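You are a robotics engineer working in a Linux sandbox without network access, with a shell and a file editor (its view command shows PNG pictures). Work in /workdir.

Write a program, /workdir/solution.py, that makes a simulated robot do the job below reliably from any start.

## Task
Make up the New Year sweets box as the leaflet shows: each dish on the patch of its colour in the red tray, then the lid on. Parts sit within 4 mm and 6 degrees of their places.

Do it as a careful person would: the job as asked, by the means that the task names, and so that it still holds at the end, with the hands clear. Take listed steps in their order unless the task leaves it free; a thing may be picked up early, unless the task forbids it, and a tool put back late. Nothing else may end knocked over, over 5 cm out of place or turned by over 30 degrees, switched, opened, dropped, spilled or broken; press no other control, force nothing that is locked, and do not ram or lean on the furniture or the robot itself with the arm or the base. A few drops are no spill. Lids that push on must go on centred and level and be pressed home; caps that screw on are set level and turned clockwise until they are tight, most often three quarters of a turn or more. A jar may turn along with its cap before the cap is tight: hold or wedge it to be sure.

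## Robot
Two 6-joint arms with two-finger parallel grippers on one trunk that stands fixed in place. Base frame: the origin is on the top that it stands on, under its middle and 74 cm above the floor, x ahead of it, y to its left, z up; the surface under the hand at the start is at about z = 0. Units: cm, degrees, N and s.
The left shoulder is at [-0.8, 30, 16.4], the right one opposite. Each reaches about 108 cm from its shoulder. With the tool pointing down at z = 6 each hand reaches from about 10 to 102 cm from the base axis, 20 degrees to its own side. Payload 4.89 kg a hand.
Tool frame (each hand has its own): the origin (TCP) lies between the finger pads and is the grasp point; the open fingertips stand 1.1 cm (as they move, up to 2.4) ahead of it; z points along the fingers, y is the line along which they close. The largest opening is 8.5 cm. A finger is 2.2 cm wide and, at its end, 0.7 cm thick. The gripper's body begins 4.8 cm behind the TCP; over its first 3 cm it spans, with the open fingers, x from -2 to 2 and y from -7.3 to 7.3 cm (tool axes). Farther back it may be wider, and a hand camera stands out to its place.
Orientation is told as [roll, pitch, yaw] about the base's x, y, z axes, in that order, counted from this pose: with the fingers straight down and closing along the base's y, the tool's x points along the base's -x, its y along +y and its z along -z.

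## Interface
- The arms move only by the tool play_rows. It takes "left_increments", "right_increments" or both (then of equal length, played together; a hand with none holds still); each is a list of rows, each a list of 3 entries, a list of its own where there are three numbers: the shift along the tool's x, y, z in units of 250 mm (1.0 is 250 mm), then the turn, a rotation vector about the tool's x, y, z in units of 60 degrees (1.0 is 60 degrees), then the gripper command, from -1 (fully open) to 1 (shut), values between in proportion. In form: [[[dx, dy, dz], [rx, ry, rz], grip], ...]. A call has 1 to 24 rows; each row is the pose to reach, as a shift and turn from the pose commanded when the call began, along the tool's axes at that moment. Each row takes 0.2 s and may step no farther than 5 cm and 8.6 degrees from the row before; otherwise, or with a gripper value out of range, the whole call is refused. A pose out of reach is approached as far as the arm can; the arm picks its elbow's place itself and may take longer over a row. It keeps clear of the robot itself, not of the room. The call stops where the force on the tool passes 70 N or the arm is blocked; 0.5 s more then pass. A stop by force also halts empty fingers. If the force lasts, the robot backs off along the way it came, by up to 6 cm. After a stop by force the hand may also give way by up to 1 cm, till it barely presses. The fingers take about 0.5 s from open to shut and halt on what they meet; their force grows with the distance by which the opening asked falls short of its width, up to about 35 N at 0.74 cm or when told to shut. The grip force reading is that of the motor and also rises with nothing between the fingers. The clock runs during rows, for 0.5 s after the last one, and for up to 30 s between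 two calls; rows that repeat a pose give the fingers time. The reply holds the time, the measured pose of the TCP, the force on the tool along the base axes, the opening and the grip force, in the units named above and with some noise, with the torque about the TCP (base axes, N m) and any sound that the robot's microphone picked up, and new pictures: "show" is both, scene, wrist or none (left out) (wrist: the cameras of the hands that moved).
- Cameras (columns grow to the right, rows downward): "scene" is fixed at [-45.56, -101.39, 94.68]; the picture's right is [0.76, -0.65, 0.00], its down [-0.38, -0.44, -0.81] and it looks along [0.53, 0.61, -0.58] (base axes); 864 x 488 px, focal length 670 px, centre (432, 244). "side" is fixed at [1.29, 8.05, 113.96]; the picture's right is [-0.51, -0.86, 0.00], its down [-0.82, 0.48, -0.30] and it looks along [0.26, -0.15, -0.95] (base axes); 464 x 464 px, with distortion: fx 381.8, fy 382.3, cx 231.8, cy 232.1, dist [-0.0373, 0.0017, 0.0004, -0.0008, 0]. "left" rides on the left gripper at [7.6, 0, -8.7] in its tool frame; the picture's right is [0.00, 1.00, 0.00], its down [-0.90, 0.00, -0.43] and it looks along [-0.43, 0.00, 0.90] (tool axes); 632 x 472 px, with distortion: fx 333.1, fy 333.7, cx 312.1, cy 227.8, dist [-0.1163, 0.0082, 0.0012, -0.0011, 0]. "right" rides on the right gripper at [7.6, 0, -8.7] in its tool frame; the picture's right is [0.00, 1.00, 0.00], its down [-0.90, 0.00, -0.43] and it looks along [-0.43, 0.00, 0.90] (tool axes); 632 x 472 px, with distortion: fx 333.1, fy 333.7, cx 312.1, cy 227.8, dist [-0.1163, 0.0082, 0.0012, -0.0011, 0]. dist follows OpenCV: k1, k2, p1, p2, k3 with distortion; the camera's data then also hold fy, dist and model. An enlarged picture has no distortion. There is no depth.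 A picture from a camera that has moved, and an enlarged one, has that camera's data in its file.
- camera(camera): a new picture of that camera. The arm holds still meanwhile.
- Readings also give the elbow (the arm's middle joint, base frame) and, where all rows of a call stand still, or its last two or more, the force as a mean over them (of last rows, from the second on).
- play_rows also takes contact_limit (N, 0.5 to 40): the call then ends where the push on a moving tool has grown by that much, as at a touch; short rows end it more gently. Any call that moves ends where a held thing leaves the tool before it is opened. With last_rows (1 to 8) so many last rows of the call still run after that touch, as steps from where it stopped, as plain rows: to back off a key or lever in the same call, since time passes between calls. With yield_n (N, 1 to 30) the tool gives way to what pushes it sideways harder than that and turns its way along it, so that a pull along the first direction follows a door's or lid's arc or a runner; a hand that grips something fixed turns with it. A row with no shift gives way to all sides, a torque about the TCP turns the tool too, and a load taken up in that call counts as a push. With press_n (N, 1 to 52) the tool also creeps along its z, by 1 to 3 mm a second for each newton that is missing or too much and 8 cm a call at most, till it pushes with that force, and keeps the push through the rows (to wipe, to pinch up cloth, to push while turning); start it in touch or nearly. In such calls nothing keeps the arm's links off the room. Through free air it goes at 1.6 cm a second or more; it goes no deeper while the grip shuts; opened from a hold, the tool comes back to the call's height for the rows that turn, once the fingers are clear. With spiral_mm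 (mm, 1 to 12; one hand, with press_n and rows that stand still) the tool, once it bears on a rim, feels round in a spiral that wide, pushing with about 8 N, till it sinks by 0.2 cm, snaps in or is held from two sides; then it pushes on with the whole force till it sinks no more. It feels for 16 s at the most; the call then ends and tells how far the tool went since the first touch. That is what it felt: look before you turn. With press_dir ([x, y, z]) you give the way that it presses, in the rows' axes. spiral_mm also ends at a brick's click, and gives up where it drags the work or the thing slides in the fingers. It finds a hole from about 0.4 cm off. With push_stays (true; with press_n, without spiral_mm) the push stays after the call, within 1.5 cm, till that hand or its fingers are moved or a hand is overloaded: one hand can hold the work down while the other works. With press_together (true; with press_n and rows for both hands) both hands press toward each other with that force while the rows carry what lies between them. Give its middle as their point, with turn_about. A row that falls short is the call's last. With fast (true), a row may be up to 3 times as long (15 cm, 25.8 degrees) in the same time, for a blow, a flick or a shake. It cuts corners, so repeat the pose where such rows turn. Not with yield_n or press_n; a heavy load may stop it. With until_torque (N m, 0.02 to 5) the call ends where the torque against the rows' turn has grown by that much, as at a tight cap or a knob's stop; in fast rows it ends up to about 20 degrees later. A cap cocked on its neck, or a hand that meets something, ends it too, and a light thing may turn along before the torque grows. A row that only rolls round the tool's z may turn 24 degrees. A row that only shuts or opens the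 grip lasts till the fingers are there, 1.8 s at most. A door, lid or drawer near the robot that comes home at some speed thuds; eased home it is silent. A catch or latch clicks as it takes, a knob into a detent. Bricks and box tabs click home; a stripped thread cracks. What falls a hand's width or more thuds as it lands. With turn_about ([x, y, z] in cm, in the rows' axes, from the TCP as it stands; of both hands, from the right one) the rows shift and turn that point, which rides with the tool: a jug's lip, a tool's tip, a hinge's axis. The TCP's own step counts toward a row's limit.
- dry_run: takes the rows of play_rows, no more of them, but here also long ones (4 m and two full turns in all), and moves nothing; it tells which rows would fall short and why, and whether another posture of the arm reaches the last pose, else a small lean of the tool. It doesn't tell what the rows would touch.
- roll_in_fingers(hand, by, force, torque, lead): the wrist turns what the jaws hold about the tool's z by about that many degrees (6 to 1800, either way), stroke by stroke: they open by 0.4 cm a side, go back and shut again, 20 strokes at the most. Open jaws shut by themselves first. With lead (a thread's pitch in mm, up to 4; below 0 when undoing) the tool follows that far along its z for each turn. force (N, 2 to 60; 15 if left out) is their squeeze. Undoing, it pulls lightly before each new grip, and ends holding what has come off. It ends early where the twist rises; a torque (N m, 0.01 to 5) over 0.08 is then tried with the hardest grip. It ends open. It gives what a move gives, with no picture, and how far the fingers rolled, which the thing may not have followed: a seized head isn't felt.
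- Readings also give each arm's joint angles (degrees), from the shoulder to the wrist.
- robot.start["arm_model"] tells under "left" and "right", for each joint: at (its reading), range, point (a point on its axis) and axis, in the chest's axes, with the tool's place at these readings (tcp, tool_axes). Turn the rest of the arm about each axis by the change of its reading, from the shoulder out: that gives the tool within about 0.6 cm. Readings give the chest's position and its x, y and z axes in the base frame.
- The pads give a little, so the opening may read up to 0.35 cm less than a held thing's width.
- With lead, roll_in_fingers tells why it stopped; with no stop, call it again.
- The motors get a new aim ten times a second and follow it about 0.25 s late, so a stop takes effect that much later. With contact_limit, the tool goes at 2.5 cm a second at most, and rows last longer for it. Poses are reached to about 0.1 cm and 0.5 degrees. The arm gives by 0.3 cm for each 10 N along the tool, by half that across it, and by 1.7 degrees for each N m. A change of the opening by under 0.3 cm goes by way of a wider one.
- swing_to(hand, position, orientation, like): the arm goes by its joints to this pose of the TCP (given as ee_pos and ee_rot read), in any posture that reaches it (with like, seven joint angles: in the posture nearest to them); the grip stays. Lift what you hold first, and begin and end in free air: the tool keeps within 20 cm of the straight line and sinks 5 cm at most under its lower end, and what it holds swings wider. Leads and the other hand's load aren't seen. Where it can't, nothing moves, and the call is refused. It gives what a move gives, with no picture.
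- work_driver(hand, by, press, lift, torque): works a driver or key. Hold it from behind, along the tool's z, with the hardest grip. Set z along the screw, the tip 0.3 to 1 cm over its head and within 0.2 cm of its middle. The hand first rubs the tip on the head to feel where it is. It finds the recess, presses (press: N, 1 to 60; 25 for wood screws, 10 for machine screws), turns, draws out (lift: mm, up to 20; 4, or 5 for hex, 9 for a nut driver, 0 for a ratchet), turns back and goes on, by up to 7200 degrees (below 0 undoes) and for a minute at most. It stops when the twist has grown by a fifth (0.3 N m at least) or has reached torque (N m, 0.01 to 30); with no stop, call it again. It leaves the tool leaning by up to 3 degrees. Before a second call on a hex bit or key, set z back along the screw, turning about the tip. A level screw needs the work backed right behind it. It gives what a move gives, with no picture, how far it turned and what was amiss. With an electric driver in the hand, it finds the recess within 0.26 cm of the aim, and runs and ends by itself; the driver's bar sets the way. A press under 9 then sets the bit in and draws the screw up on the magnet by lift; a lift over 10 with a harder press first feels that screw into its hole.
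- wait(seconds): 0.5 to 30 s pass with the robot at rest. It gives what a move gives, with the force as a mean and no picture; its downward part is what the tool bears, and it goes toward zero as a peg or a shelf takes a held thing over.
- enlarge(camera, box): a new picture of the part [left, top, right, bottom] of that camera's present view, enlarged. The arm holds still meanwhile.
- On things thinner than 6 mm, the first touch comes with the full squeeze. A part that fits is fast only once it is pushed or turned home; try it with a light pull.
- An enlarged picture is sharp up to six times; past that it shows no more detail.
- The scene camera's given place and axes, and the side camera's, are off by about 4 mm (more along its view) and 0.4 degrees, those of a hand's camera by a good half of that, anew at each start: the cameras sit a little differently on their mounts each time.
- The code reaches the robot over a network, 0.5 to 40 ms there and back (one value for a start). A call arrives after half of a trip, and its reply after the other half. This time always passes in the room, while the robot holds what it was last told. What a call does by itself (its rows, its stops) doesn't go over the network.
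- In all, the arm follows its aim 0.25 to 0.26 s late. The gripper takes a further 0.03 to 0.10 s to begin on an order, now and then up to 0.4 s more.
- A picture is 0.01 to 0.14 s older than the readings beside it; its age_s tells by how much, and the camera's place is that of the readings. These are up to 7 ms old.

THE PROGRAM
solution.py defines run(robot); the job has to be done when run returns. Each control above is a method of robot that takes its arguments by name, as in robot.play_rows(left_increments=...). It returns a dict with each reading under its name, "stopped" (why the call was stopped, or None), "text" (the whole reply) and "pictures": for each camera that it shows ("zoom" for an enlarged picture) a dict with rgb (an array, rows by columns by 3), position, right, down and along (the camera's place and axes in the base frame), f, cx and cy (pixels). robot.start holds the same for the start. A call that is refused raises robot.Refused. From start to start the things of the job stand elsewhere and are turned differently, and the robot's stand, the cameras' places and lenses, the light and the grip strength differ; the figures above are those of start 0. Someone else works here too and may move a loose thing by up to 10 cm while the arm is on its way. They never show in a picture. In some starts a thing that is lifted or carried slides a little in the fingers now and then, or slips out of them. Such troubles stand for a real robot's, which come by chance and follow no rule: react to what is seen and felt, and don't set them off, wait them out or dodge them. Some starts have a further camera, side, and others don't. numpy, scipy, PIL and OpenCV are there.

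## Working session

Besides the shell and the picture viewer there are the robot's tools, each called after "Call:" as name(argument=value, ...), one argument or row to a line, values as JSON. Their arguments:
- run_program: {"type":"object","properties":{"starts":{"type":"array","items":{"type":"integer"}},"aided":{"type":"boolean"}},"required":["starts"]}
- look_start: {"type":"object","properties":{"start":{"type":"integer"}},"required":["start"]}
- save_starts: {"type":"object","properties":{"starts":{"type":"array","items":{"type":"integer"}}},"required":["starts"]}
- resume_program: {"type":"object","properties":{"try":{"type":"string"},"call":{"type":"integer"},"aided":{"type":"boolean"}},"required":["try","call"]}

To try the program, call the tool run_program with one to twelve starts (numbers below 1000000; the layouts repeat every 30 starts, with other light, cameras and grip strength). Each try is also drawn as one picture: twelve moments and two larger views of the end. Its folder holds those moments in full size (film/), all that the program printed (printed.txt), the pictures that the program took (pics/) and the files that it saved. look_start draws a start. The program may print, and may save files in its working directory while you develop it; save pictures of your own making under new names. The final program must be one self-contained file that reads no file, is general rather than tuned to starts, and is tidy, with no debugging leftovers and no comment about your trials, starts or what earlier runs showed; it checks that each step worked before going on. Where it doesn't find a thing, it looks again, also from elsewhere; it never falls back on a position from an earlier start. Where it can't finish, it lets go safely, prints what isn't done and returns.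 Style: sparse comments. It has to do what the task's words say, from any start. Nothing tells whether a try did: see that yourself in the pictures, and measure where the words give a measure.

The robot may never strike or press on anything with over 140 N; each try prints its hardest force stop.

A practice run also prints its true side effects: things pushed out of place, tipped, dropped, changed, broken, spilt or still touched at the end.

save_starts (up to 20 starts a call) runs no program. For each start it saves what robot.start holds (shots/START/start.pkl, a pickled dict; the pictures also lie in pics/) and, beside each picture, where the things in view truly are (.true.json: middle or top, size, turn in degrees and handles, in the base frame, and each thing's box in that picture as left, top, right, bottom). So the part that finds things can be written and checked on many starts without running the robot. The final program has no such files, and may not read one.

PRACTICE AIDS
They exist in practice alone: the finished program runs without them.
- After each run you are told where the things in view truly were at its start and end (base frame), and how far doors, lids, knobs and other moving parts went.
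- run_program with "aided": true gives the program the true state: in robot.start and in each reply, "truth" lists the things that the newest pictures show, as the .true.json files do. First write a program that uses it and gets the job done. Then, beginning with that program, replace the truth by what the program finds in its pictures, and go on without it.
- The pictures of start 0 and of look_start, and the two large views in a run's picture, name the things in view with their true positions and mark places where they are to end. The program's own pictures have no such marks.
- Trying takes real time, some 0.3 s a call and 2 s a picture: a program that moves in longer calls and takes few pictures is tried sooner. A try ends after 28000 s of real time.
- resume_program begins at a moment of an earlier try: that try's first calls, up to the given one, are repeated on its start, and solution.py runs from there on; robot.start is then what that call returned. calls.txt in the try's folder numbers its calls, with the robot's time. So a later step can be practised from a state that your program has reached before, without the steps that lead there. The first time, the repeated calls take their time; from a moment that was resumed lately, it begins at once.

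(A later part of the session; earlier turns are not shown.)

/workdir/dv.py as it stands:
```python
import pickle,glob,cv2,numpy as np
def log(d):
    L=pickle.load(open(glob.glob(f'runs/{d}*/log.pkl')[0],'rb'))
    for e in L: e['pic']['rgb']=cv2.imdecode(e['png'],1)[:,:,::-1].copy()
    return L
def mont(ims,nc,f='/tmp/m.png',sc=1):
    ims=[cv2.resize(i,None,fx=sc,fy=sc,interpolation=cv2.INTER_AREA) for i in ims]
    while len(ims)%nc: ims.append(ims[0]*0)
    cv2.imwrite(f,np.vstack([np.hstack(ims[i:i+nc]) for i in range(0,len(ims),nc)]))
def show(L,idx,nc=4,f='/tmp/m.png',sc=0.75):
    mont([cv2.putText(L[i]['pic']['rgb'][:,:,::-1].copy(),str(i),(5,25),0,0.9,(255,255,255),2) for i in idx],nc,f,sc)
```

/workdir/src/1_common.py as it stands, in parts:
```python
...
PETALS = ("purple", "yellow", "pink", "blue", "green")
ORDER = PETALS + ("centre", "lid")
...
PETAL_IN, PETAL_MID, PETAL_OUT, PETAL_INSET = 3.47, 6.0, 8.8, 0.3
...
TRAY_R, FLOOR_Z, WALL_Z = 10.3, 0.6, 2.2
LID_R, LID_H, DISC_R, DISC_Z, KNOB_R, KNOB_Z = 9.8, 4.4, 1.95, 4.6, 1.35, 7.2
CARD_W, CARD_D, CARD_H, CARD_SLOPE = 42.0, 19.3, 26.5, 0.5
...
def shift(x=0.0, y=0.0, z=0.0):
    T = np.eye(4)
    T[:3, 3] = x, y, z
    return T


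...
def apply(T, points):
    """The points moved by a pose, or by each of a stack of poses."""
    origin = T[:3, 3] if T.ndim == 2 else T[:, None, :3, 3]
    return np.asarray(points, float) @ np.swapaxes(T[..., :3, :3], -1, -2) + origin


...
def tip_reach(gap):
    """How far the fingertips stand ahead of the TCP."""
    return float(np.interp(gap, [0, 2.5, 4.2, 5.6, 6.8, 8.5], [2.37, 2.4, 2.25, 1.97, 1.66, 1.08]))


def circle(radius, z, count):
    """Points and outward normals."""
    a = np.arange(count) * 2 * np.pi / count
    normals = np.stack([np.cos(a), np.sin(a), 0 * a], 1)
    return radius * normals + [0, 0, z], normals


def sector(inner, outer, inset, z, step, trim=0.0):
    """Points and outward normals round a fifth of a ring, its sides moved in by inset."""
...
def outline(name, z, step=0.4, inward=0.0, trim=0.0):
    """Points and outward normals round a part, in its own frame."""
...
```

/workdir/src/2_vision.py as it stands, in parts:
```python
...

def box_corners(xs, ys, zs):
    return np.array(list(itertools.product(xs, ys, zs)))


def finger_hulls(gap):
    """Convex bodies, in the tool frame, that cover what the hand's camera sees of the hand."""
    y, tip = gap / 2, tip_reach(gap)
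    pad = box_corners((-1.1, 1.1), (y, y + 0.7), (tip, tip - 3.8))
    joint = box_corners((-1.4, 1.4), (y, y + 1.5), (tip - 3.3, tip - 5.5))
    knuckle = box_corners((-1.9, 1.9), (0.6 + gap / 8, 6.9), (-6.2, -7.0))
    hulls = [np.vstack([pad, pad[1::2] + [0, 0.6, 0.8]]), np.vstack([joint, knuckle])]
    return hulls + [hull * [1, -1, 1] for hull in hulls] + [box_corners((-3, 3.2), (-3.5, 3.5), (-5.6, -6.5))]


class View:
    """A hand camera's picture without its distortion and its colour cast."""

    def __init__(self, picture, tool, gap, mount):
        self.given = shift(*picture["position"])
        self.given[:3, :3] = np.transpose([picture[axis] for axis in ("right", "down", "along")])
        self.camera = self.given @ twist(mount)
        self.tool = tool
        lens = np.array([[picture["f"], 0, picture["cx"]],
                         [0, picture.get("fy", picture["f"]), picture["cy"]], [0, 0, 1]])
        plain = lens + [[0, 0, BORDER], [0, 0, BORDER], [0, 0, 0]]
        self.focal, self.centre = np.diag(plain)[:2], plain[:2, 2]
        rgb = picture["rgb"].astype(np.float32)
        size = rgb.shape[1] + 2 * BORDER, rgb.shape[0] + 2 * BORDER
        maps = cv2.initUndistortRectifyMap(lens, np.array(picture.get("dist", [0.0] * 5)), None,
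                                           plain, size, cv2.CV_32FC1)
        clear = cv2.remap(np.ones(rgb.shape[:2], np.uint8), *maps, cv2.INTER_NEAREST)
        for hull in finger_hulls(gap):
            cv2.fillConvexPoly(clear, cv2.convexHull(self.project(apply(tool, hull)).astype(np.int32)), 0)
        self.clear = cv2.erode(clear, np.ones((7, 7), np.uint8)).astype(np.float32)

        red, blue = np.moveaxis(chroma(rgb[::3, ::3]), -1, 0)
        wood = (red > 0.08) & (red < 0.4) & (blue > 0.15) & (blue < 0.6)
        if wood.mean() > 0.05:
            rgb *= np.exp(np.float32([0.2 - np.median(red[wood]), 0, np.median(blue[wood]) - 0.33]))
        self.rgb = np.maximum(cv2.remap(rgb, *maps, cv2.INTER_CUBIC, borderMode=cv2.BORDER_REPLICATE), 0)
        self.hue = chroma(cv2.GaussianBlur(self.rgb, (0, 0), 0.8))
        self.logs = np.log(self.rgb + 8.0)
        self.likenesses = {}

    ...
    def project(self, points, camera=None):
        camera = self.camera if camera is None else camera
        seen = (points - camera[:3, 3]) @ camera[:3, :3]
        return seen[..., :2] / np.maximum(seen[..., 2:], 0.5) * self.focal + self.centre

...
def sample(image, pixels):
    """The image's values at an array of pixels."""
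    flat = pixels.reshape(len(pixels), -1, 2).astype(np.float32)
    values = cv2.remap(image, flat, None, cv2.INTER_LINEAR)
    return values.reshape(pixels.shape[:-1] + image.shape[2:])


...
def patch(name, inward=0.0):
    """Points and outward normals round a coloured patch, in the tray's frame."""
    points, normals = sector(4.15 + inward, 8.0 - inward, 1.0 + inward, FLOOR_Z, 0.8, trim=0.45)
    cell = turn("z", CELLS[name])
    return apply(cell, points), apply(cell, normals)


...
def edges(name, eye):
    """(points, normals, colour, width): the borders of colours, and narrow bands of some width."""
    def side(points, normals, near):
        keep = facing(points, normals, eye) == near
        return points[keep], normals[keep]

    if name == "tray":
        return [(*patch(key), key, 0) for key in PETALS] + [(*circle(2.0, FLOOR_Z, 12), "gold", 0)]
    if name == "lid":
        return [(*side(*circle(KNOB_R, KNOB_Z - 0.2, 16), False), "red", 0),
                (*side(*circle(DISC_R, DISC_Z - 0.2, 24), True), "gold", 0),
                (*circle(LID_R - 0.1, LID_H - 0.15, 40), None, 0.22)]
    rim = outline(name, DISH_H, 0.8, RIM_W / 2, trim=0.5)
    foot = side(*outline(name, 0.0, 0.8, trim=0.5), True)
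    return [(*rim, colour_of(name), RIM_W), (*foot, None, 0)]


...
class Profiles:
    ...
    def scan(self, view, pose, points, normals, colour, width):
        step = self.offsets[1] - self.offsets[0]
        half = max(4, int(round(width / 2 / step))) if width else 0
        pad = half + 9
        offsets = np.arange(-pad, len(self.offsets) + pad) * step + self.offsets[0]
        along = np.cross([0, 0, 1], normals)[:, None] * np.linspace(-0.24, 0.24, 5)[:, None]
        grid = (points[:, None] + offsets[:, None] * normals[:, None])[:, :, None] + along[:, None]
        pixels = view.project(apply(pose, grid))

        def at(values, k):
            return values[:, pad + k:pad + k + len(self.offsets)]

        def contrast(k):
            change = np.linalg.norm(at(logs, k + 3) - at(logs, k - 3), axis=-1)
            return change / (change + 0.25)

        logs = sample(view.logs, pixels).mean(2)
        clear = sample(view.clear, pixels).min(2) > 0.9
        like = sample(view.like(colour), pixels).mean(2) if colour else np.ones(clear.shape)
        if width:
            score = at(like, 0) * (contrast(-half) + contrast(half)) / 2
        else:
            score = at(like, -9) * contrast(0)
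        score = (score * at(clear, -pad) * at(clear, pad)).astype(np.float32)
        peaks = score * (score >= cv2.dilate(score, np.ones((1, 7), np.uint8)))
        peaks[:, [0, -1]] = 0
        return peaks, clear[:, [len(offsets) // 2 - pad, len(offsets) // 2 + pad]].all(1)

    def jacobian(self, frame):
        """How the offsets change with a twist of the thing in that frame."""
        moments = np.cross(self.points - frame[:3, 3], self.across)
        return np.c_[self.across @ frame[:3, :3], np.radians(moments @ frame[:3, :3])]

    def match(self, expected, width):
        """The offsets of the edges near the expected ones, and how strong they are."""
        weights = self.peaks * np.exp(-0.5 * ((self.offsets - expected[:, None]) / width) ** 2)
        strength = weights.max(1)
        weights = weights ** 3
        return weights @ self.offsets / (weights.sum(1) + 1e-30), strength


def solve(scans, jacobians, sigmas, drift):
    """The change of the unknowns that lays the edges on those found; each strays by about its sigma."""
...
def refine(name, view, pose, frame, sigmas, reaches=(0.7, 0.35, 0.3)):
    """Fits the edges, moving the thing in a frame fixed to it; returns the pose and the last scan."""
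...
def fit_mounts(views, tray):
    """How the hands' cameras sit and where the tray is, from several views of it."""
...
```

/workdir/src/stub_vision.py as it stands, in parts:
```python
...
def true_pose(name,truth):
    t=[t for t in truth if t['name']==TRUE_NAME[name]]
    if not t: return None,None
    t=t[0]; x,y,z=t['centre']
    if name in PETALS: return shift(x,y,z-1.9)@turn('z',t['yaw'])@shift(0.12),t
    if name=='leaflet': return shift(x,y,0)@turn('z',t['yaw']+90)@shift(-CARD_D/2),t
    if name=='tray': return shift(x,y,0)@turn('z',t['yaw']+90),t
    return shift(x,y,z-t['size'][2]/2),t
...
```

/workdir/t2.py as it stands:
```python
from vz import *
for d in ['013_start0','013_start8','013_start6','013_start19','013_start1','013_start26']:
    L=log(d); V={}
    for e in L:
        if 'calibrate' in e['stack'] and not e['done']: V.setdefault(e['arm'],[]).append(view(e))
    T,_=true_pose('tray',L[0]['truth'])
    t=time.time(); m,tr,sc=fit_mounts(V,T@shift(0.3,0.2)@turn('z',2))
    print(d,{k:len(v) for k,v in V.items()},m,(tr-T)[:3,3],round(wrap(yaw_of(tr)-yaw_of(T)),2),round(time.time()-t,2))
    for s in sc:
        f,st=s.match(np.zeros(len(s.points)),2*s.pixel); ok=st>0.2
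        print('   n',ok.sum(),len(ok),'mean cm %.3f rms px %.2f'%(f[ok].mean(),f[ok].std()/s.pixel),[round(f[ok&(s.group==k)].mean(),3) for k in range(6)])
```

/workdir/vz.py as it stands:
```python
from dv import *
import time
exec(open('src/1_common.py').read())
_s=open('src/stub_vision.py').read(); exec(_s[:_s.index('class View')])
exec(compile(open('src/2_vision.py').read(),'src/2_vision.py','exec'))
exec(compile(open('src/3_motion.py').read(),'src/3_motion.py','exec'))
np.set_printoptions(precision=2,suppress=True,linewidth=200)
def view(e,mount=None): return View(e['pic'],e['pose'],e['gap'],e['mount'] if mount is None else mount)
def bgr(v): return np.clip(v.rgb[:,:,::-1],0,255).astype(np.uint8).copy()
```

```bash
cd /workdir; cat >> vz.py <<'E'
LOGS=['013_start0','013_start8','013_start6','013_start19','013_start1','013_start26']
def anytrue(L,name):
    for e in L:
        T,_=true_pose(name,e['truth'])
        if T is not None: return T
E
sed -i "s/T,_=true_pose('tray',L\[0\]\['truth'\])/T=anytrue(L,'tray')/" t2.py; python3 t2.py
```

```text
013_start0 {'right': 4} {'right': array([ 0.23,  0.02, -0.19, -0.12,  0.12,  0.05])} [-0.    0.06 -0.  ] -0.23 1.92
   n 142 142 mean cm -0.005 rms px 0.40 [np.float64(-0.004), np.float64(0.014), np.float64(0.038), np.float64(-0.04), np.float64(-0.016), np.float64(-0.038)]
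   n 136 142 mean cm -0.006 rms px 0.40 [np.float64(0.0), np.float64(-0.003), np.float64(0.018), np.float64(-0.028), np.float64(-0.01), np.float64(-0.04)]
   n 128 142 mean cm -0.002 rms px 0.37 [np.float64(0.003), np.float64(0.01), np.float64(0.019), np.float64(-0.03), np.float64(-0.01), np.float64(-0.025)]
   n 126 142 mean cm -0.009 rms px 0.33 [np.float64(-0.002), np.float64(-0.009), np.float64(0.012), np.float64(-0.025), np.float64(-0.018), np.float64(-0.028)]
013_start8 {'left': 3} {'left': array([-0.1 ,  0.45, -0.6 ,  0.08, -0.19, -0.13])} [-0.02  0.01 -0.01] -0.03 1.32
   n 125 142 mean cm 0.005 rms px 0.43 [np.float64(0.013), np.float64(0.016), np.float64(0.036), np.float64(-0.025), np.float64(-0.011), np.float64(-0.042)]
   n 125 142 mean cm 0.012 rms px 0.54 [np.float64(0.009), np.float64(0.016), np.float64(0.049), np.float64(-0.022), np.float64(0.022), np.float64(-0.033)]
   n 129 142 mean cm 0.001 rms px 0.46 [np.float64(0.006), np.float64(0.002), np.float64(0.034), np.float64(-0.028), np.float64(-0.004), np.float64(-0.052)]
013_start6 {'right': 3} {'right': array([ 0.03,  0.15,  0.07, -0.03,  0.07,  0.04])} [-0.01 -0.05 -0.  ] 0.18 1.38
   n 140 142 mean cm -0.007 rms px 0.39 [np.float64(-0.004), np.float64(-0.009), np.float64(0.018), np.float64(-0.026), np.float64(-0.004), np.float64(-0.039)]
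   n 129 142 mean cm -0.001 rms px 0.38 [np.float64(0.006), np.float64(0.003), np.float64(0.017), np.float64(-0.019), np.float64(-0.002), np.float64(-0.027)]
   n 132 142 mean cm -0.013 rms px 0.33 [np.float64(-0.005), np.float64(-0.008), np.float64(0.007), np.float64(-0.026), np.float64(-0.022), np.float64(-0.047)]
013_start19 {'left': 4} {'left': array([ 0.19,  0.2 , -0.48,  0.  , -0.1 , -0.07])} [ 0.03 -0.01 -0.  ] -0.15 1.78
   n 142 142 mean cm 0.021 rms px 0.58 [np.float64(0.014), np.float64(0.052), np.float64(0.108), np.float64(-0.045), np.float64(-0.003), np.float64(-0.03)]
   n 124 142 mean cm 0.007 rms px 0.41 [np.float64(0.003), np.float64(0.025), np.float64(0.043), np.float64(-0.022), np.float64(-0.011), np.float64(-0.03)]
   n 123 142 mean cm 0.013 rms px 0.49 [np.float64(0.003), np.float64(0.033), np.float64(0.055), np.float64(-0.025), np.float64(0.014), np.float64(-0.017)]
   n 132 142 mean cm -0.001 rms px 0.57 [np.float64(0.001), np.float64(0.008), np.float64(0.041), np.float64(-0.029), np.float64(-0.015), np.float64(-0.044)]
013_start1 {'left': 4} {'left': array([ 0.1 , -0.04, -0.39,  0.09, -0.06, -0.16])} [ 0.02 -0.01 -0.  ] 0.16 1.84
   n 142 142 mean cm 0.017 rms px 0.42 [np.float64(0.004), np.float64(0.056), np.float64(0.063), np.float64(-0.037), np.float64(0.012), np.float64(-0.009)]
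   n 140 142 mean cm -0.002 rms px 0.35 [np.float64(-0.019), np.float64(0.028), np.float64(0.017), np.float64(-0.026), np.float64(-0.011), np.float64(-0.008)]
   n 142 142 mean cm 0.013 rms px 0.41 [np.float64(0.008), np.float64(0.036), np.float64(0.041), np.float64(-0.025), np.float64(0.011), np.float64(0.002)]
   n 142 142 mean cm 0.000 rms px 0.48 [np.float64(0.008), np.float64(0.015), np.float64(0.035), np.float64(-0.035), np.float64(-0.016), np.float64(-0.013)]
013_start26 {'right': 4} {'right': array([ 0.22,  0.08,  0.08, -0.03, -0.  ,  0.11])} [ 0.01 -0.04  0.  ] -0.18 1.83
   n 142 142 mean cm -0.008 rms px 0.35 [np.float64(0.003), np.float64(0.005), np.float64(0.026), np.float64(-0.041), np.float64(-0.019), np.float64(-0.044)]
   n 136 142 mean cm -0.009 rms px 0.41 [np.float64(-0.001), np.float64(-0.014), np.float64(0.019), np.float64(-0.027), np.float64(-0.009), np.float64(-0.047)]
   n 129 142 mean cm -0.002 rms px 0.40 [np.float64(0.009), np.float64(0.006), np.float64(0.017), np.float64(-0.025), np.float64(-0.009), np.float64(-0.032)]
   n 124 142 mean cm -0.013 rms px 0.31 [np.float64(0.0), np.float64(-0.022), np.float64(0.005), np.float64(-0.026), np.float64(-0.015), np.float64(-0.042)]
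```

```bash
cd /workdir; python3 - <<'E'
s=open('src/2_vision.py').read()
a=s.index("        def contrast(k):"); b=s.index("        peaks[:, [0, -1]] = 0")
s=s[:a]+'''        def contrast(k):
            change = np.linalg.norm(at(rgb, k + 3) - at(rgb, k - 3), axis=-1)
            return change / (change + 0.25)

        rgb = sample(view.rgb, pixels).mean(2)
        rgb /= rgb.mean((1, 2), keepdims=True) + 10
        clear = sample(view.clear, pixels).min(2) > 0.9
        like = sample(view.like(colour), pixels).mean(2) if colour else np.ones(clear.shape)
        score = (contrast(-half) + contrast(half)) / 2
        peaks = score * (score >= cv2.dilate(score, np.ones((1, 7), np.uint8)))
        peaks *= at(like, 0 if width else -9) * at(clear, -pad) * at(clear, pad)
'''+s[b:]
s=s.replace("        self.logs = np.log(self.rgb + 8.0)\n","")
open('src/2_vision.py','w').write(s)
E
sed -i 's/\[round(f\[ok&(s.group==k)\].mean(),3) for k in range(6)\]/np.array([f[ok\&(s.group==k)].mean()*10 for k in range(6)])/' t2.py; python3 t2.py; python3 - <<'E'
from vz import *
for d in ['013_start0','013_start19','013_start26']:
    L=log(d); print([(t['name'][:6],t['foot_top_z'],t['centre']) for t in L[-1]['truth']])
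E
```

```text
013_start0 {'right': 4} {'right': array([ 0.23,  0.03, -0.22, -0.12,  0.12,  0.  ])} [-0.    0.06 -0.  ] -0.16 1.89
   n 142 142 mean cm -0.027 rms px 0.24 [-0.21 -0.22 -0.16 -0.31 -0.36 -0.41]
   n 136 142 mean cm -0.017 rms px 0.32 [-0.17 -0.08 -0.15 -0.29 -0.15 -0.29]
   n 128 142 mean cm -0.021 rms px 0.28 [-0.19 -0.1  -0.16 -0.31 -0.26 -0.31]
   n 126 142 mean cm -0.018 rms px 0.25 [-0.15 -0.13 -0.16 -0.24 -0.14 -0.28]
013_start8 {'left': 3} {'left': array([-0.1 ,  0.43, -0.62,  0.03, -0.19, -0.1 ])} [-0.02  0.01 -0.01] -0.04 1.31
   n 125 142 mean cm -0.011 rms px 0.28 [-0.03 -0.04 -0.08 -0.17 -0.22 -0.3 ]
   n 125 142 mean cm -0.010 rms px 0.31 [-0.04 -0.04 -0.04 -0.21 -0.14 -0.24]
   n 129 142 mean cm -0.010 rms px 0.29 [-0.1   0.06 -0.08 -0.19 -0.13 -0.3 ]
013_start6 {'right': 3} {'right': array([ 0.05,  0.15,  0.04, -0.04,  0.04,  0.02])} [-0.01 -0.05 -0.  ] 0.18 1.31
   n 140 142 mean cm -0.019 rms px 0.29 [-0.17 -0.1  -0.14 -0.3  -0.2  -0.32]
   n 129 142 mean cm -0.018 rms px 0.33 [-0.13 -0.13 -0.17 -0.22 -0.2  -0.36]
   n 131 142 mean cm -0.021 rms px 0.25 [-0.16 -0.21 -0.15 -0.24 -0.23 -0.36]
013_start19 {'left': 4} {'left': array([ 0.19,  0.18, -0.5 , -0.04, -0.1 , -0.09])} [ 0.04 -0.   -0.  ] -0.11 1.68
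   n 142 142 mean cm -0.003 rms px 0.31 [ 0.03  0.23  0.14 -0.25 -0.25 -0.18]
   n 125 142 mean cm -0.007 rms px 0.30 [ 0.05  0.02  0.03 -0.16 -0.2  -0.3 ]
   n 123 142 mean cm -0.004 rms px 0.28 [ 0.03  0.1   0.01 -0.21 -0.1  -0.17]
   n 131 142 mean cm -0.008 rms px 0.31 [-0.12  0.14 -0.02 -0.24 -0.08 -0.3 ]
013_start1 {'left': 4} {'left': array([ 0.1 , -0.06, -0.42,  0.04, -0.08, -0.08])} [ 0.02 -0.   -0.  ] 0.06 1.56
   n 142 142 mean cm -0.006 rms px 0.24 [-0.1   0.    0.03 -0.05 -0.12 -0.21]
   n 140 142 mean cm -0.012 rms px 0.23 [-0.01 -0.04 -0.07 -0.18 -0.21 -0.28]
   n 142 142 mean cm -0.006 rms px 0.24 [-0.06 -0.01 -0.01 -0.13 -0.08 -0.15]
   n 142 142 mean cm -0.007 rms px 0.23 [-0.05  0.01 -0.07 -0.12 -0.06 -0.26]
013_start26 {'right': 4} {'right': array([ 0.22,  0.07,  0.05, -0.07, -0.  ,  0.08])} [ 0.01 -0.04  0.  ] -0.14 1.47
   n 142 142 mean cm -0.033 rms px 0.23 [-0.29 -0.24 -0.22 -0.41 -0.42 -0.53]
   n 136 142 mean cm -0.023 rms px 0.30 [-0.22 -0.17 -0.14 -0.3  -0.25 -0.39]
   n 129 142 mean cm -0.020 rms px 0.36 [-0.17 -0.15 -0.15 -0.26 -0.23 -0.34]
   n 124 142 mean cm -0.021 rms px 0.25 [-0.17 -0.19 -0.15 -0.24 -0.17 -0.44]
[('pink p', [0.6, 4.4], [37.8, -8.0, 2.5]), ('yellow', [0.6, 4.4], [33.9, -2.4, 2.5]), ('green ', [0.6, 4.4], [27.3, -4.5, 2.5]), ('blue p', [0.6, 4.4], [27.3, -11.5, 2.5]), ('purple', [0.6, 4.4], [33.9, -13.5, 2.5]), ('round ', [0.6, 4.4], [32.1, -8.0, 2.5]), ('gift t', [0.6, 7.8], [32.0, -8.1, 4.2]), ('round ', [0.0, 2.2], [32.0, -8.0, 1.1]), ('leafle', [0.0, 26.5], [62.4, -8.0, 13.3])]
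[('pink p', [0.6, 4.4], [32.8, 7.1, 2.5]), ('yellow', [0.6, 4.4], [28.9, 12.5, 2.5]), ('green ', [0.6, 4.4], [22.2, 10.4, 2.5]), ('blue p', [0.6, 4.4], [22.3, 3.5, 2.5]), ('purple', [0.6, 4.4], [28.8, 1.4, 2.5]), ('round ', [0.6, 4.4], [27.0, 6.9, 2.5]), ('gift t', [0.6, 7.8], [27.0, 7.1, 4.2]), ('round ', [0.0, 2.2], [27.0, 7.0, 1.1]), ('leafle', [0.0, 26.5], [57.4, 7.0, 13.3])]
[('pink p', [0.6, 4.4], [32.9, -3.1, 2.5]), ('yellow', [0.6, 4.4], [28.9, 2.6, 2.5]), ('green ', [0.6, 4.4], [22.2, 0.4, 2.5]), ('blue p', [0.6, 4.4], [22.2, -6.4, 2.5]), ('purple', [0.6, 4.4], [28.8, -8.6, 2.5]), ('round ', [0.6, 4.4], [27.0, -3.0, 2.5]), ('gift t', [0.6, 7.8], [27.0, -3.0, 4.2]), ('round ', [0.0, 2.2], [27.0, -3.0, 1.1]), ('leafle', [0.0, 26.5], [56.6, -4.3, 13.3])]
```

```bash
cd /workdir; cat >> vz.py <<'E'
def mounts(L):
    V={}
    for e in L:
        if 'calibrate' in e['stack'] and not e['done']: V.setdefault(e['arm'],[]).append(view(e))
    return fit_mounts(V,anytrue(L,'tray'))[0] if V else {}
def inview(v,T,z=3.8,r=3):
    p=v.project(apply(T,circle(r,z,12)[0])); return sample(v.clear,p[None])[0].mean()
E
cat > t3.py <<'E'
from vz import *
R=[]
for d in LOGS:
    L=log(d); M=mounts(L)
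    for i,e in enumerate(L):
        if e['arm'] not in M: continue
        v=view(e,M[e['arm']])
        for n in ORDER:
            T,t=true_pose(n,e['truth'])
            if T is None or t['tilt']>1 or inview(v,T,7 if n=='lid' else 3.8,1 if n=='lid' else 3)<0.7: continue
            if n!=e['part'] and 'survey' not in e['stack']: continue
            P,s=refine(n,v,T,shift(z=3.8),np.array([1,1,1,5,5,5.]),(0.3,0.3))
            f,st=s.match(np.zeros(len(s.points)),2*s.pixel); ok=st>0.15
            er=np.linalg.inv(T)@P; er=np.r_[(er@[0,0,3.8,1])[:3]-[0,0,3.8],Rotation.from_matrix(er[:3,:3]).as_rotvec(degrees=True)]
            kind='survey' if 'survey' in e['stack'] else 'held' if e['holds'] else 'seated' if T[2,3]>0.3 else 'hover'
            g=[f[ok&(s.group==k)].mean() if (ok&(s.group==k)).any() else np.nan for k in range(3)]
            R.append((d,i,n,kind,er,g,st[s.clear&(s.group==0)].mean(),(P[:3]@[0,0,3.8,1]-T[:3]@[0,0,3.8,1])))
pickle.dump(R,open('/tmp/R.pkl','wb'))
for nn in (PETALS,('centre',),('lid',)):
  for kind in ('survey','hover','held','seated'):
    r=[x for x in R if x[2] in nn and x[3]==kind]
    if r:
        E=np.array([x[4] for x in r]); print(nn[0],kind,len(r),'mean',E.mean(0),'sd',E.std(0),'grp',np.nanmean([x[5] for x in r],0),'q',np.percentile([x[6] for x in r],[0,10,50]))
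for d in LOGS:
    for kind in ('survey','hover','held'):
        r=[x for x in R if x[2] in PETALS and x[3]==kind and x[0]==d]
        if r: print(d,kind,len(r),np.mean([x[7] for x in r],0),np.std([x[7] for x in r],0))
E
python3 t3.py 2>&1 | grep -v -i warn
```

```text
  E=np.array([x[4] for x in r]); print(nn[0],kind,len(r),'mean',E.mean(0),'sd',E.std(0),'grp',np.nanmean([x[5] for x in r],0),'q',np.percentile([x[6] for x in r],[0,10,50]))
purple survey 44 mean [-0.07  0.06 -0.37  0.11 -0.5  -0.26] sd [0.35 0.31 0.57 1.61 1.92 0.87] grp [-0.   -0.01   nan] q [0.15 0.53 0.66]
purple hover 62 mean [-0.03 -0.01  0.16  0.11 -0.23 -0.09] sd [0.07 0.1  0.14 0.72 0.73 0.34] grp [ 0.   -0.01   nan] q [0.54 0.6  0.66]
purple seated 15 mean [-0.02 -0.05  0.28 -0.65  0.49 -0.03] sd [0.03 0.08 0.06 0.64 0.95 0.37] grp [-0.  0. nan] q [0.61 0.68 0.72]
centre survey 9 mean [ 0.15  0.33 -0.65  0.4   0.01 -0.  ] sd [0.25 0.4  0.55 2.19 3.5  0.01] grp [-0.    0.01   nan] q [0.37 0.48 0.54]
centre seated 1 mean [-0.02  0.04 -0.39  3.76  2.6   0.06] sd [0. 0. 0. 0. 0. 0.] grp [0.   0.01  nan] q [0.71 0.71 0.71]
lid survey 9 mean [-0.17  0.04  0.31 -0.6   0.16  0.  ] sd [0.17 0.34 0.22 1.82 1.02 0.01] grp [ 0.02  0.01 -0.  ] q [0.31 0.46 0.62]
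lid hover 4 mean [-0.06 -0.    0.17  0.04  0.26 -0.  ] sd [0.03 0.03 0.02 0.05 0.27 0.  ] grp [ 0.02  0.03 -0.  ] q [0.36 0.39 0.53]
lid held 6 mean [-0.01 -0.02  0.11  0.45  1.47  0.  ] sd [0.02 0.08 0.04 0.54 0.88 0.  ] grp [ 0.02  0.   -0.  ] q [0.03 0.06 0.12]
lid seated 2 mean [-0.12 -0.03  0.13 -0.08  0.45 -0.  ] sd [0.03 0.05 0.01 0.07 0.03 0.  ] grp [ 0.02  0.03 -0.01] q [0.56 0.56 0.57]
013_start0 survey 7 [-0.02  0.08  0.02] [0.11 0.22 0.23]
013_start0 hover 15 [0.   0.04 0.2 ] [0.03 0.04 0.05]
013_start8 survey 5 [-0.07 -0.23 -0.6 ] [0.19 0.16 0.75]
013_start8 hover 2 [0.   0.03 0.17] [0.   0.01 0.01]
013_start6 survey 1 [-0.07 -0.09  0.12] [0. 0. 0.]
013_start6 hover 6 [ 0.   -0.16  0.26] [0.14 0.24 0.2 ]
013_start19 survey 11 [-0.09 -0.08 -0.63] [0.42 0.56 0.58]
013_start19 hover 20 [0.04 0.02 0.1 ] [0.04 0.04 0.16]
013_start1 survey 10 [-0.02 -0.21 -0.49] [0.33 0.19 0.65]
013_start1 hover 7 [0.   0.02 0.09] [0.02 0.09 0.13]
013_start26 survey 10 [ 0.01  0.15 -0.18] [0.13 0.36 0.25]
013_start26 hover 12 [-0.05 -0.05  0.2 ] [0.03 0.08 0.09]
```

```bash
cd /workdir; cat > t4.py <<'E'
from vz import *
rows=[];keys={}
def col(k,n=1):
    if k not in keys: keys[k]=(sum(v[1] for v in keys.values()),n)
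    return keys[k][0]
for d in LOGS:
    L=log(d); M=mounts(L); TR=anytrue(L,'tray')
    for i,e in enumerate(L):
        if e['arm'] not in M: continue
        m=M[e['arm']]; v=view(e,m)
        for n in ('tray',)+ORDER:
            T,t=true_pose(n,e['truth'])
            if T is None or t['tilt']>0: continue
            if n=='tray':
                if e['done'] or e['holds'] or 'place' in e['stack'] or inview(v,T,0.6,6)<0.7: continue
            elif n!=e['part'] or 'survey' in e['stack'] or 'calibrate' in e['stack'] or e['holds'] or inview(v,T,7 if n=='lid' else 3.8,1 if n=='lid' else 3)<0.7: continue
            P,s=refine(n,v,T,shift(z=3.8),np.array([1,1,1,5,5,5.]),(0.3,0.3))
            f,st=s.match(np.zeros(len(s.points)),1.5*s.pixel); ok=st>0.2
            D=np.linalg.inv(T)@P; dv=np.r_[D[:3,3],Rotation.from_matrix(D[:3,:3]).as_rotvec(degrees=True)]
            J=s.jacobian(T); f=f+J@dv; Jm=-s.jacobian(v.camera); f=f+Jm@m
            N=np.vstack([g[1] for g in edges(n,apply(np.linalg.inv(P),v.eye))]); Q=apply(np.linalg.inv(P),s.points)+([PETAL_MID,0,0] if n in PETALS else 0)
            rad=(N[:,:2]*Q[:,:2]).sum(1)/np.linalg.norm(Q[:,:2],axis=1)
            for k in np.flatnonzero(ok):
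                kind='out' if rad[k]>0.9 else 'in' if rad[k]<-0.9 else 'side'
                grp=('tray',int(s.group[k]==5)) if n=='tray' else ('petal' if n in PETALS else n,int(s.group[k]))
                r={}
                c=col(('mount',d,e['arm']),6); r.update({c+j:Jm[k,j] for j in range(6)})
                c=col(('pose',d,n,tuple(t['centre']),t['yaw']),3); r.update({c:J[k,0],c+1:J[k,1],c+2:J[k,5]})
                r[col(('size',grp,kind))]=1
                r[col(('z',grp))]=J[k,2]
                rows.append((r,f[k],1/s.pixel/0.5))
n=sum(v[1] for v in keys.values()); A=np.zeros((len(rows),n)); b=np.zeros(len(rows))
for i,(r,f,w) in enumerate(rows):
    for c,x in r.items(): A[i,c]=x*w
    b[i]=f*w
sig=np.ones(n)
for k,(c,m) in keys.items():
    if k[0]=='mount': sig[c:c+6]=[.25,.25,.4,.25,.25,.25]
    if k[0]=='pose': sig[c:c+3]=[.04,.04,.3]
    if k==('z',('petal',0)): sig[c]=0.01
w=np.ones(len(b))
for it in range(4):
    H=A.T@(A*w[:,None])+np.diag(1/sig**2); x=np.linalg.solve(H,A.T@(b*w)); r=b-A@x; w=1/(1+r**2)
C=np.sqrt(np.diag(np.linalg.inv(H)))
print('rms',r.std(),len(b))
np.set_printoptions(precision=3)
for k,(c,m) in sorted(keys.items(),key=str):
    if k[0]!='pose': print(k,x[c:c+m],C[c:c+m] if m==1 else '')
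E
python3 t4.py 2>&1 | grep -v -i warn
```

```text
rms 0.8937708114821225 8147
('mount', '013_start0', 'right') [ 0.222 -0.063 -0.012 -0.211  0.188 -0.191] 
('mount', '013_start1', 'left') [ 0.088 -0.089 -0.232  0.07  -0.043 -0.109] 
('mount', '013_start19', 'left') [ 0.188  0.108 -0.323 -0.114 -0.03  -0.194] 
('mount', '013_start26', 'right') [ 0.216  0.018  0.276 -0.065  0.057 -0.102] 
('mount', '013_start6', 'right') [ 0.075  0.109  0.233 -0.011 -0.077  0.233] 
('mount', '013_start8', 'left') [-0.043  0.391 -0.438  0.063 -0.343 -0.037] 
('size', ('centre', 0), 'out') [-0.028] [0.021]
('size', ('centre', 1), 'out') [0.23] [0.033]
('size', ('lid', 0), 'out') [-0.022] [0.009]
('size', ('lid', 1), 'out') [0.08] [0.01]
('size', ('lid', 2), 'out') [-0.033] [0.015]
('size', ('petal', 0), 'in') [0.039] [0.006]
('size', ('petal', 0), 'out') [-0.029] [0.006]
('size', ('petal', 0), 'side') [0.022] [0.004]
('size', ('petal', 1), 'in') [0.03] [0.008]
('size', ('petal', 1), 'out') [-0.034] [0.007]
('size', ('petal', 1), 'side') [0.044] [0.006]
('size', ('tray', 0), 'in') [0.018] [0.002]
('size', ('tray', 0), 'out') [-0.081] [0.003]
('size', ('tray', 0), 'side') [-0.003] [0.001]
('size', ('tray', 1), 'out') [-0.044] [0.003]
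('z', ('centre', 0)) [-0.659] [0.194]
('z', ('centre', 1)) [0.534] [0.371]
('z', ('lid', 0)) [0.101] [0.026]
('z', ('lid', 1)) [0.33] [0.042]
('z', ('lid', 2)) [-0.033] [0.027]
('z', ('petal', 0)) [0.012] [0.006]
('z', ('petal', 1)) [0.294] [0.02]
('z', ('tray', 0)) [0.005] [0.008]
('z', ('tray', 1)) [-0.028] [0.015]
```

```bash
cd /workdir; python3 - <<'E'
s=open('src/2_vision.py').read()
s=s.replace("sector(4.15 + inward, 8.0 - inward,","sector(4.13 + inward, 7.92 - inward,")
s=s.replace("circle(2.0, FLOOR_Z, 12)","circle(1.96, FLOOR_Z, 12)")
s=s.replace("circle(KNOB_R, KNOB_Z - 0.2, 16)","circle(KNOB_R, KNOB_Z - 0.12, 16)")
s=s.replace("circle(DISC_R, DISC_Z - 0.2, 24)","circle(DISC_R, DISC_Z - 0.08, 24)")
s=s.replace("circle(LID_R - 0.1, LID_H - 0.15, 40)","circle(LID_R - 0.13, LID_H - 0.18, 40)")
s=s.replace("outline(name, 0.0, 0.8, trim=0.5)","outline(name, 0.2, 0.8, trim=0.5)")
open('src/2_vision.py','w').write(s)
c=open('src/1_common.py').read()
c=c.replace("9.8, 4.4, 1.95, 4.6, 1.35, 7.2","9.8, 4.4, 2.02, 4.8, 1.35, 7.2")
open('src/1_common.py','w').write(c)
E
sed -i 's/@shift(0.12),t/@shift(0.085),t/' src/stub_vision.py
cat > t5.py <<'E'
from vz import *
L=log('013_start0'); M=mounts(L)
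ims=[]
for i in (8,11,14,63,62,31):
    e=L[i]; v=view(e,M['right']); im=np.clip(bgr(v).astype(float)*2.2,0,255).astype(np.uint8)
    cs,_=cv2.findContours(v.clear.astype(np.uint8),cv2.RETR_LIST,cv2.CHAIN_APPROX_NONE); cv2.drawContours(im,cs,-1,(0,255,0),1)
    for h in finger_hulls(e['gap'])[:2]:
        for p in v.project(apply(v.tool,h)): cv2.circle(im,tuple(int(x) for x in p),2,(0,0,255),-1)
    ims.append(im[270:570,130:640])
mont(ims,2,sc=1.8)
E
python3 t5.py
```

```text
(no output)
```

View /tmp/m.png

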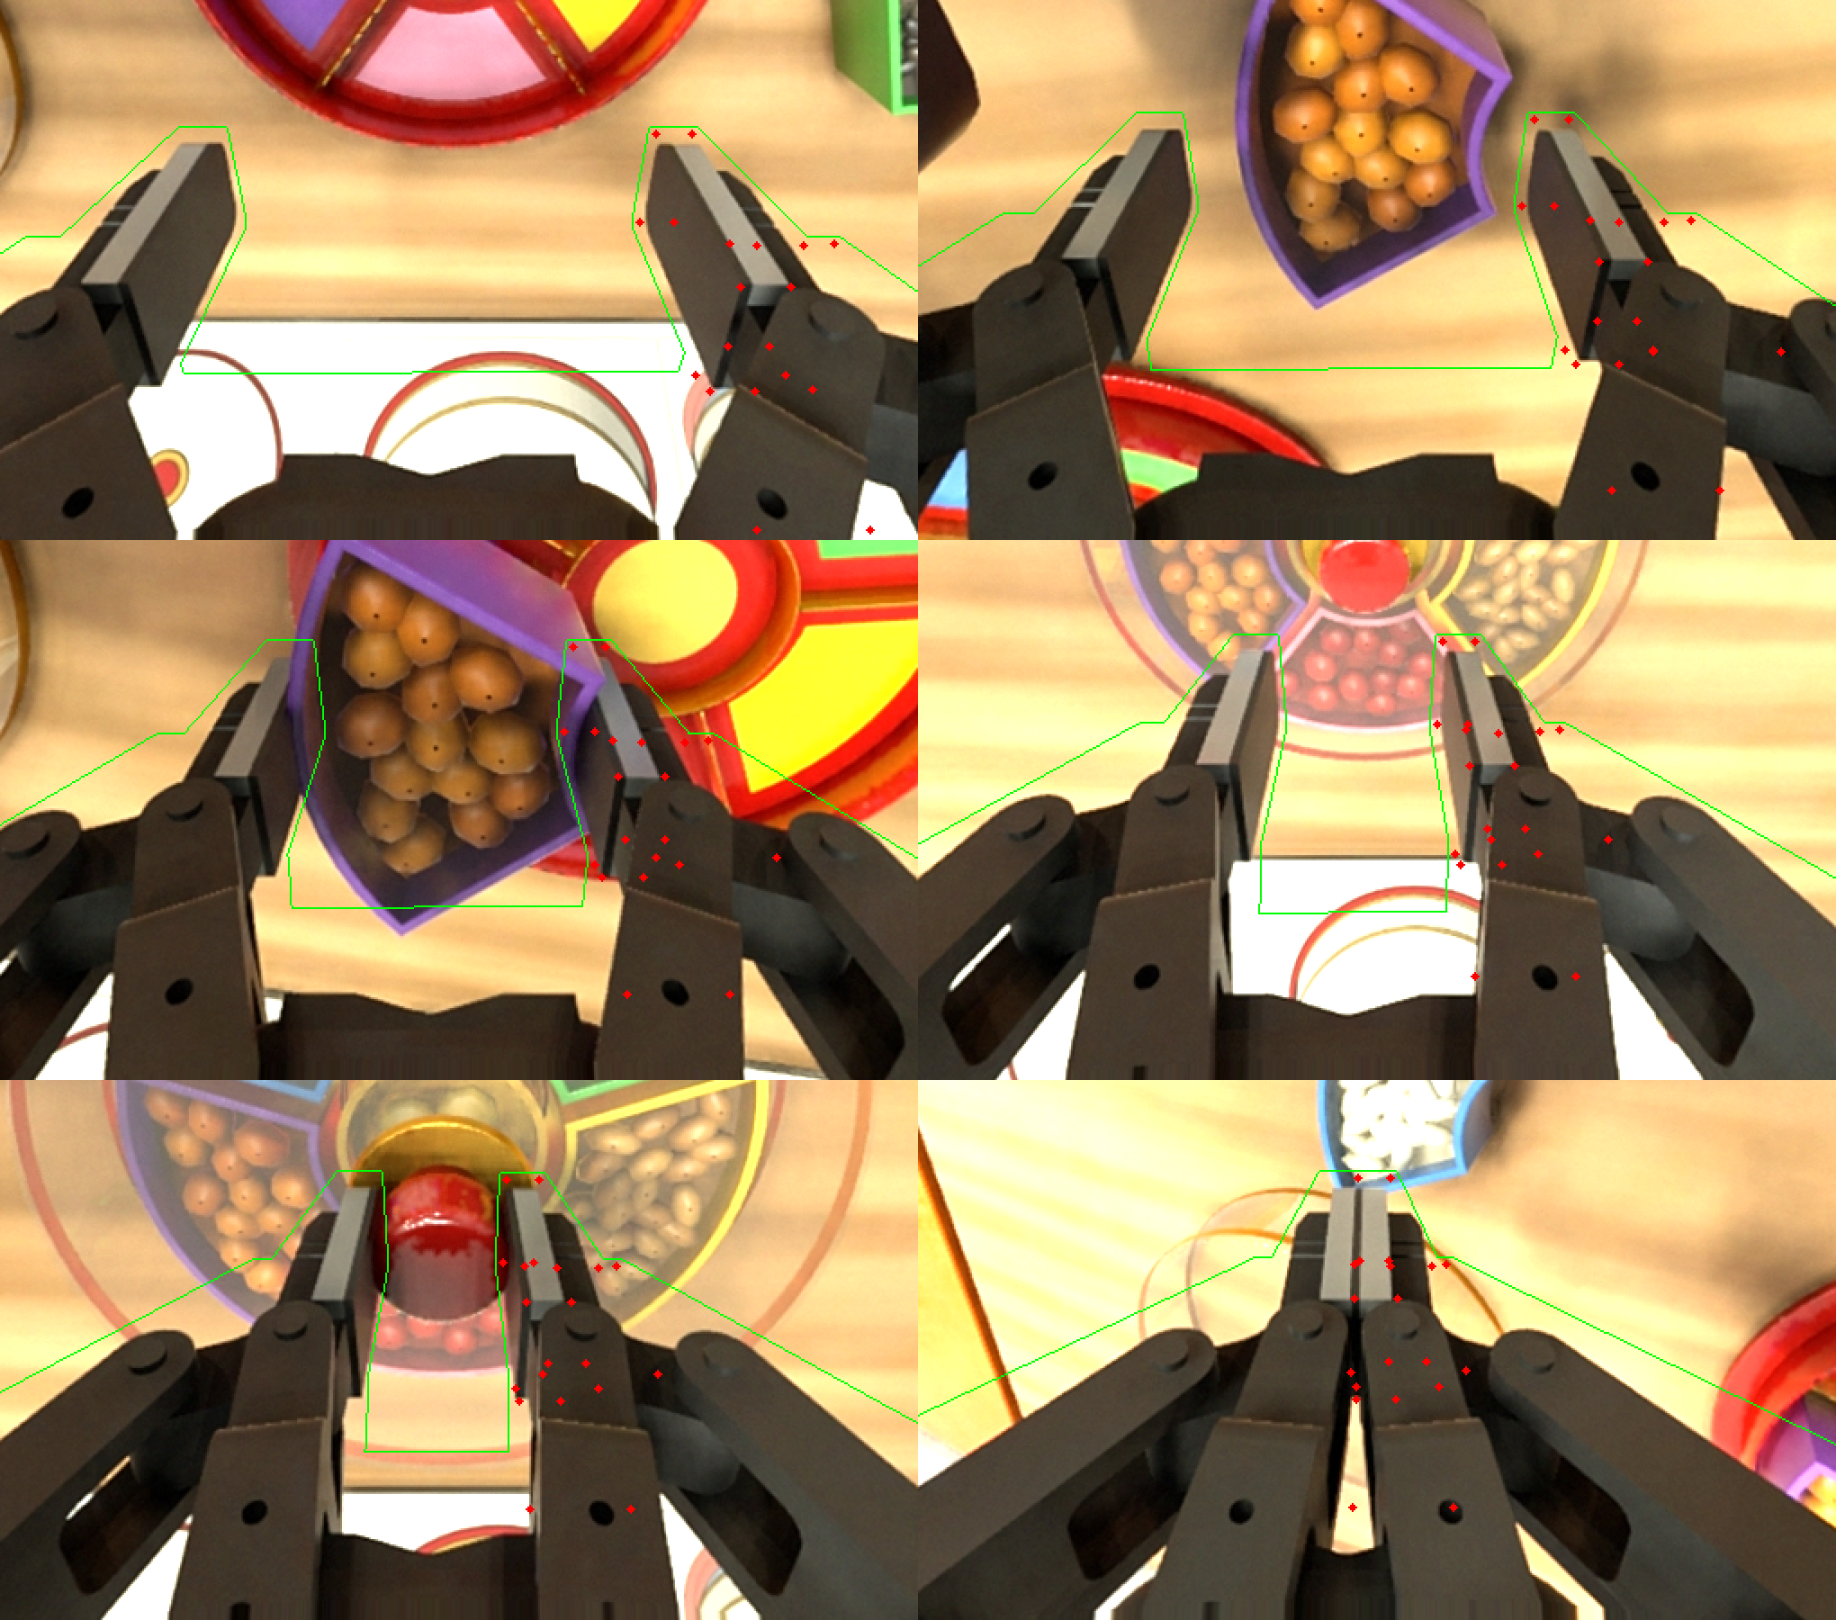

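```bash
cd /workdir; python3 - <<'E'
s=open('src/2_vision.py').read()
a=s.index('def finger_hulls'); b=s.index('class View')
s=s[:a]+'''def finger_hulls(gap):
    """Convex shapes, in the tool frame, that cover what the hand hides from its camera."""
    y, tip = gap / 2, tip_reach(gap)
    pad = np.array([(1.1, y + 0.15, tip - 0.3), (1.1, y + 0.75, tip - 0.3), (1.0, y + 1.4, tip - 1.3),
                    (1.1, y + 1.4, tip - 3.8), (1.1, y + 0.15, tip - 3.8)])
    link = np.array([(1.3, y + 0.2, tip - 3.9), (1.3, y + 1.8, tip - 3.8), (1.4, 5 + y, -5.3),
                     (1.9, 7.0, -7.0), (1.9, 0.45 * y, -6.5)])
    body = np.array([(2.5, -2.5, -5.9), (2.5, 2.5, -5.9), (2.5, 2.5, -7.5), (2.5, -2.5, -7.5)])
    return pad, link, pad * [1, -1, 1], link * [1, -1, 1], body


'''+s[b:]
a=s.index('def box_corners'); b=s.index('def finger_hulls')
s=s[:a]+s[b:]
s=s.replace("np.ones((7, 7), np.uint8)).astype","np.ones((5, 5), np.uint8)).astype")
open('src/2_vision.py','w').write(s)
E
python3 t5.py
```

```text
(no output)
```

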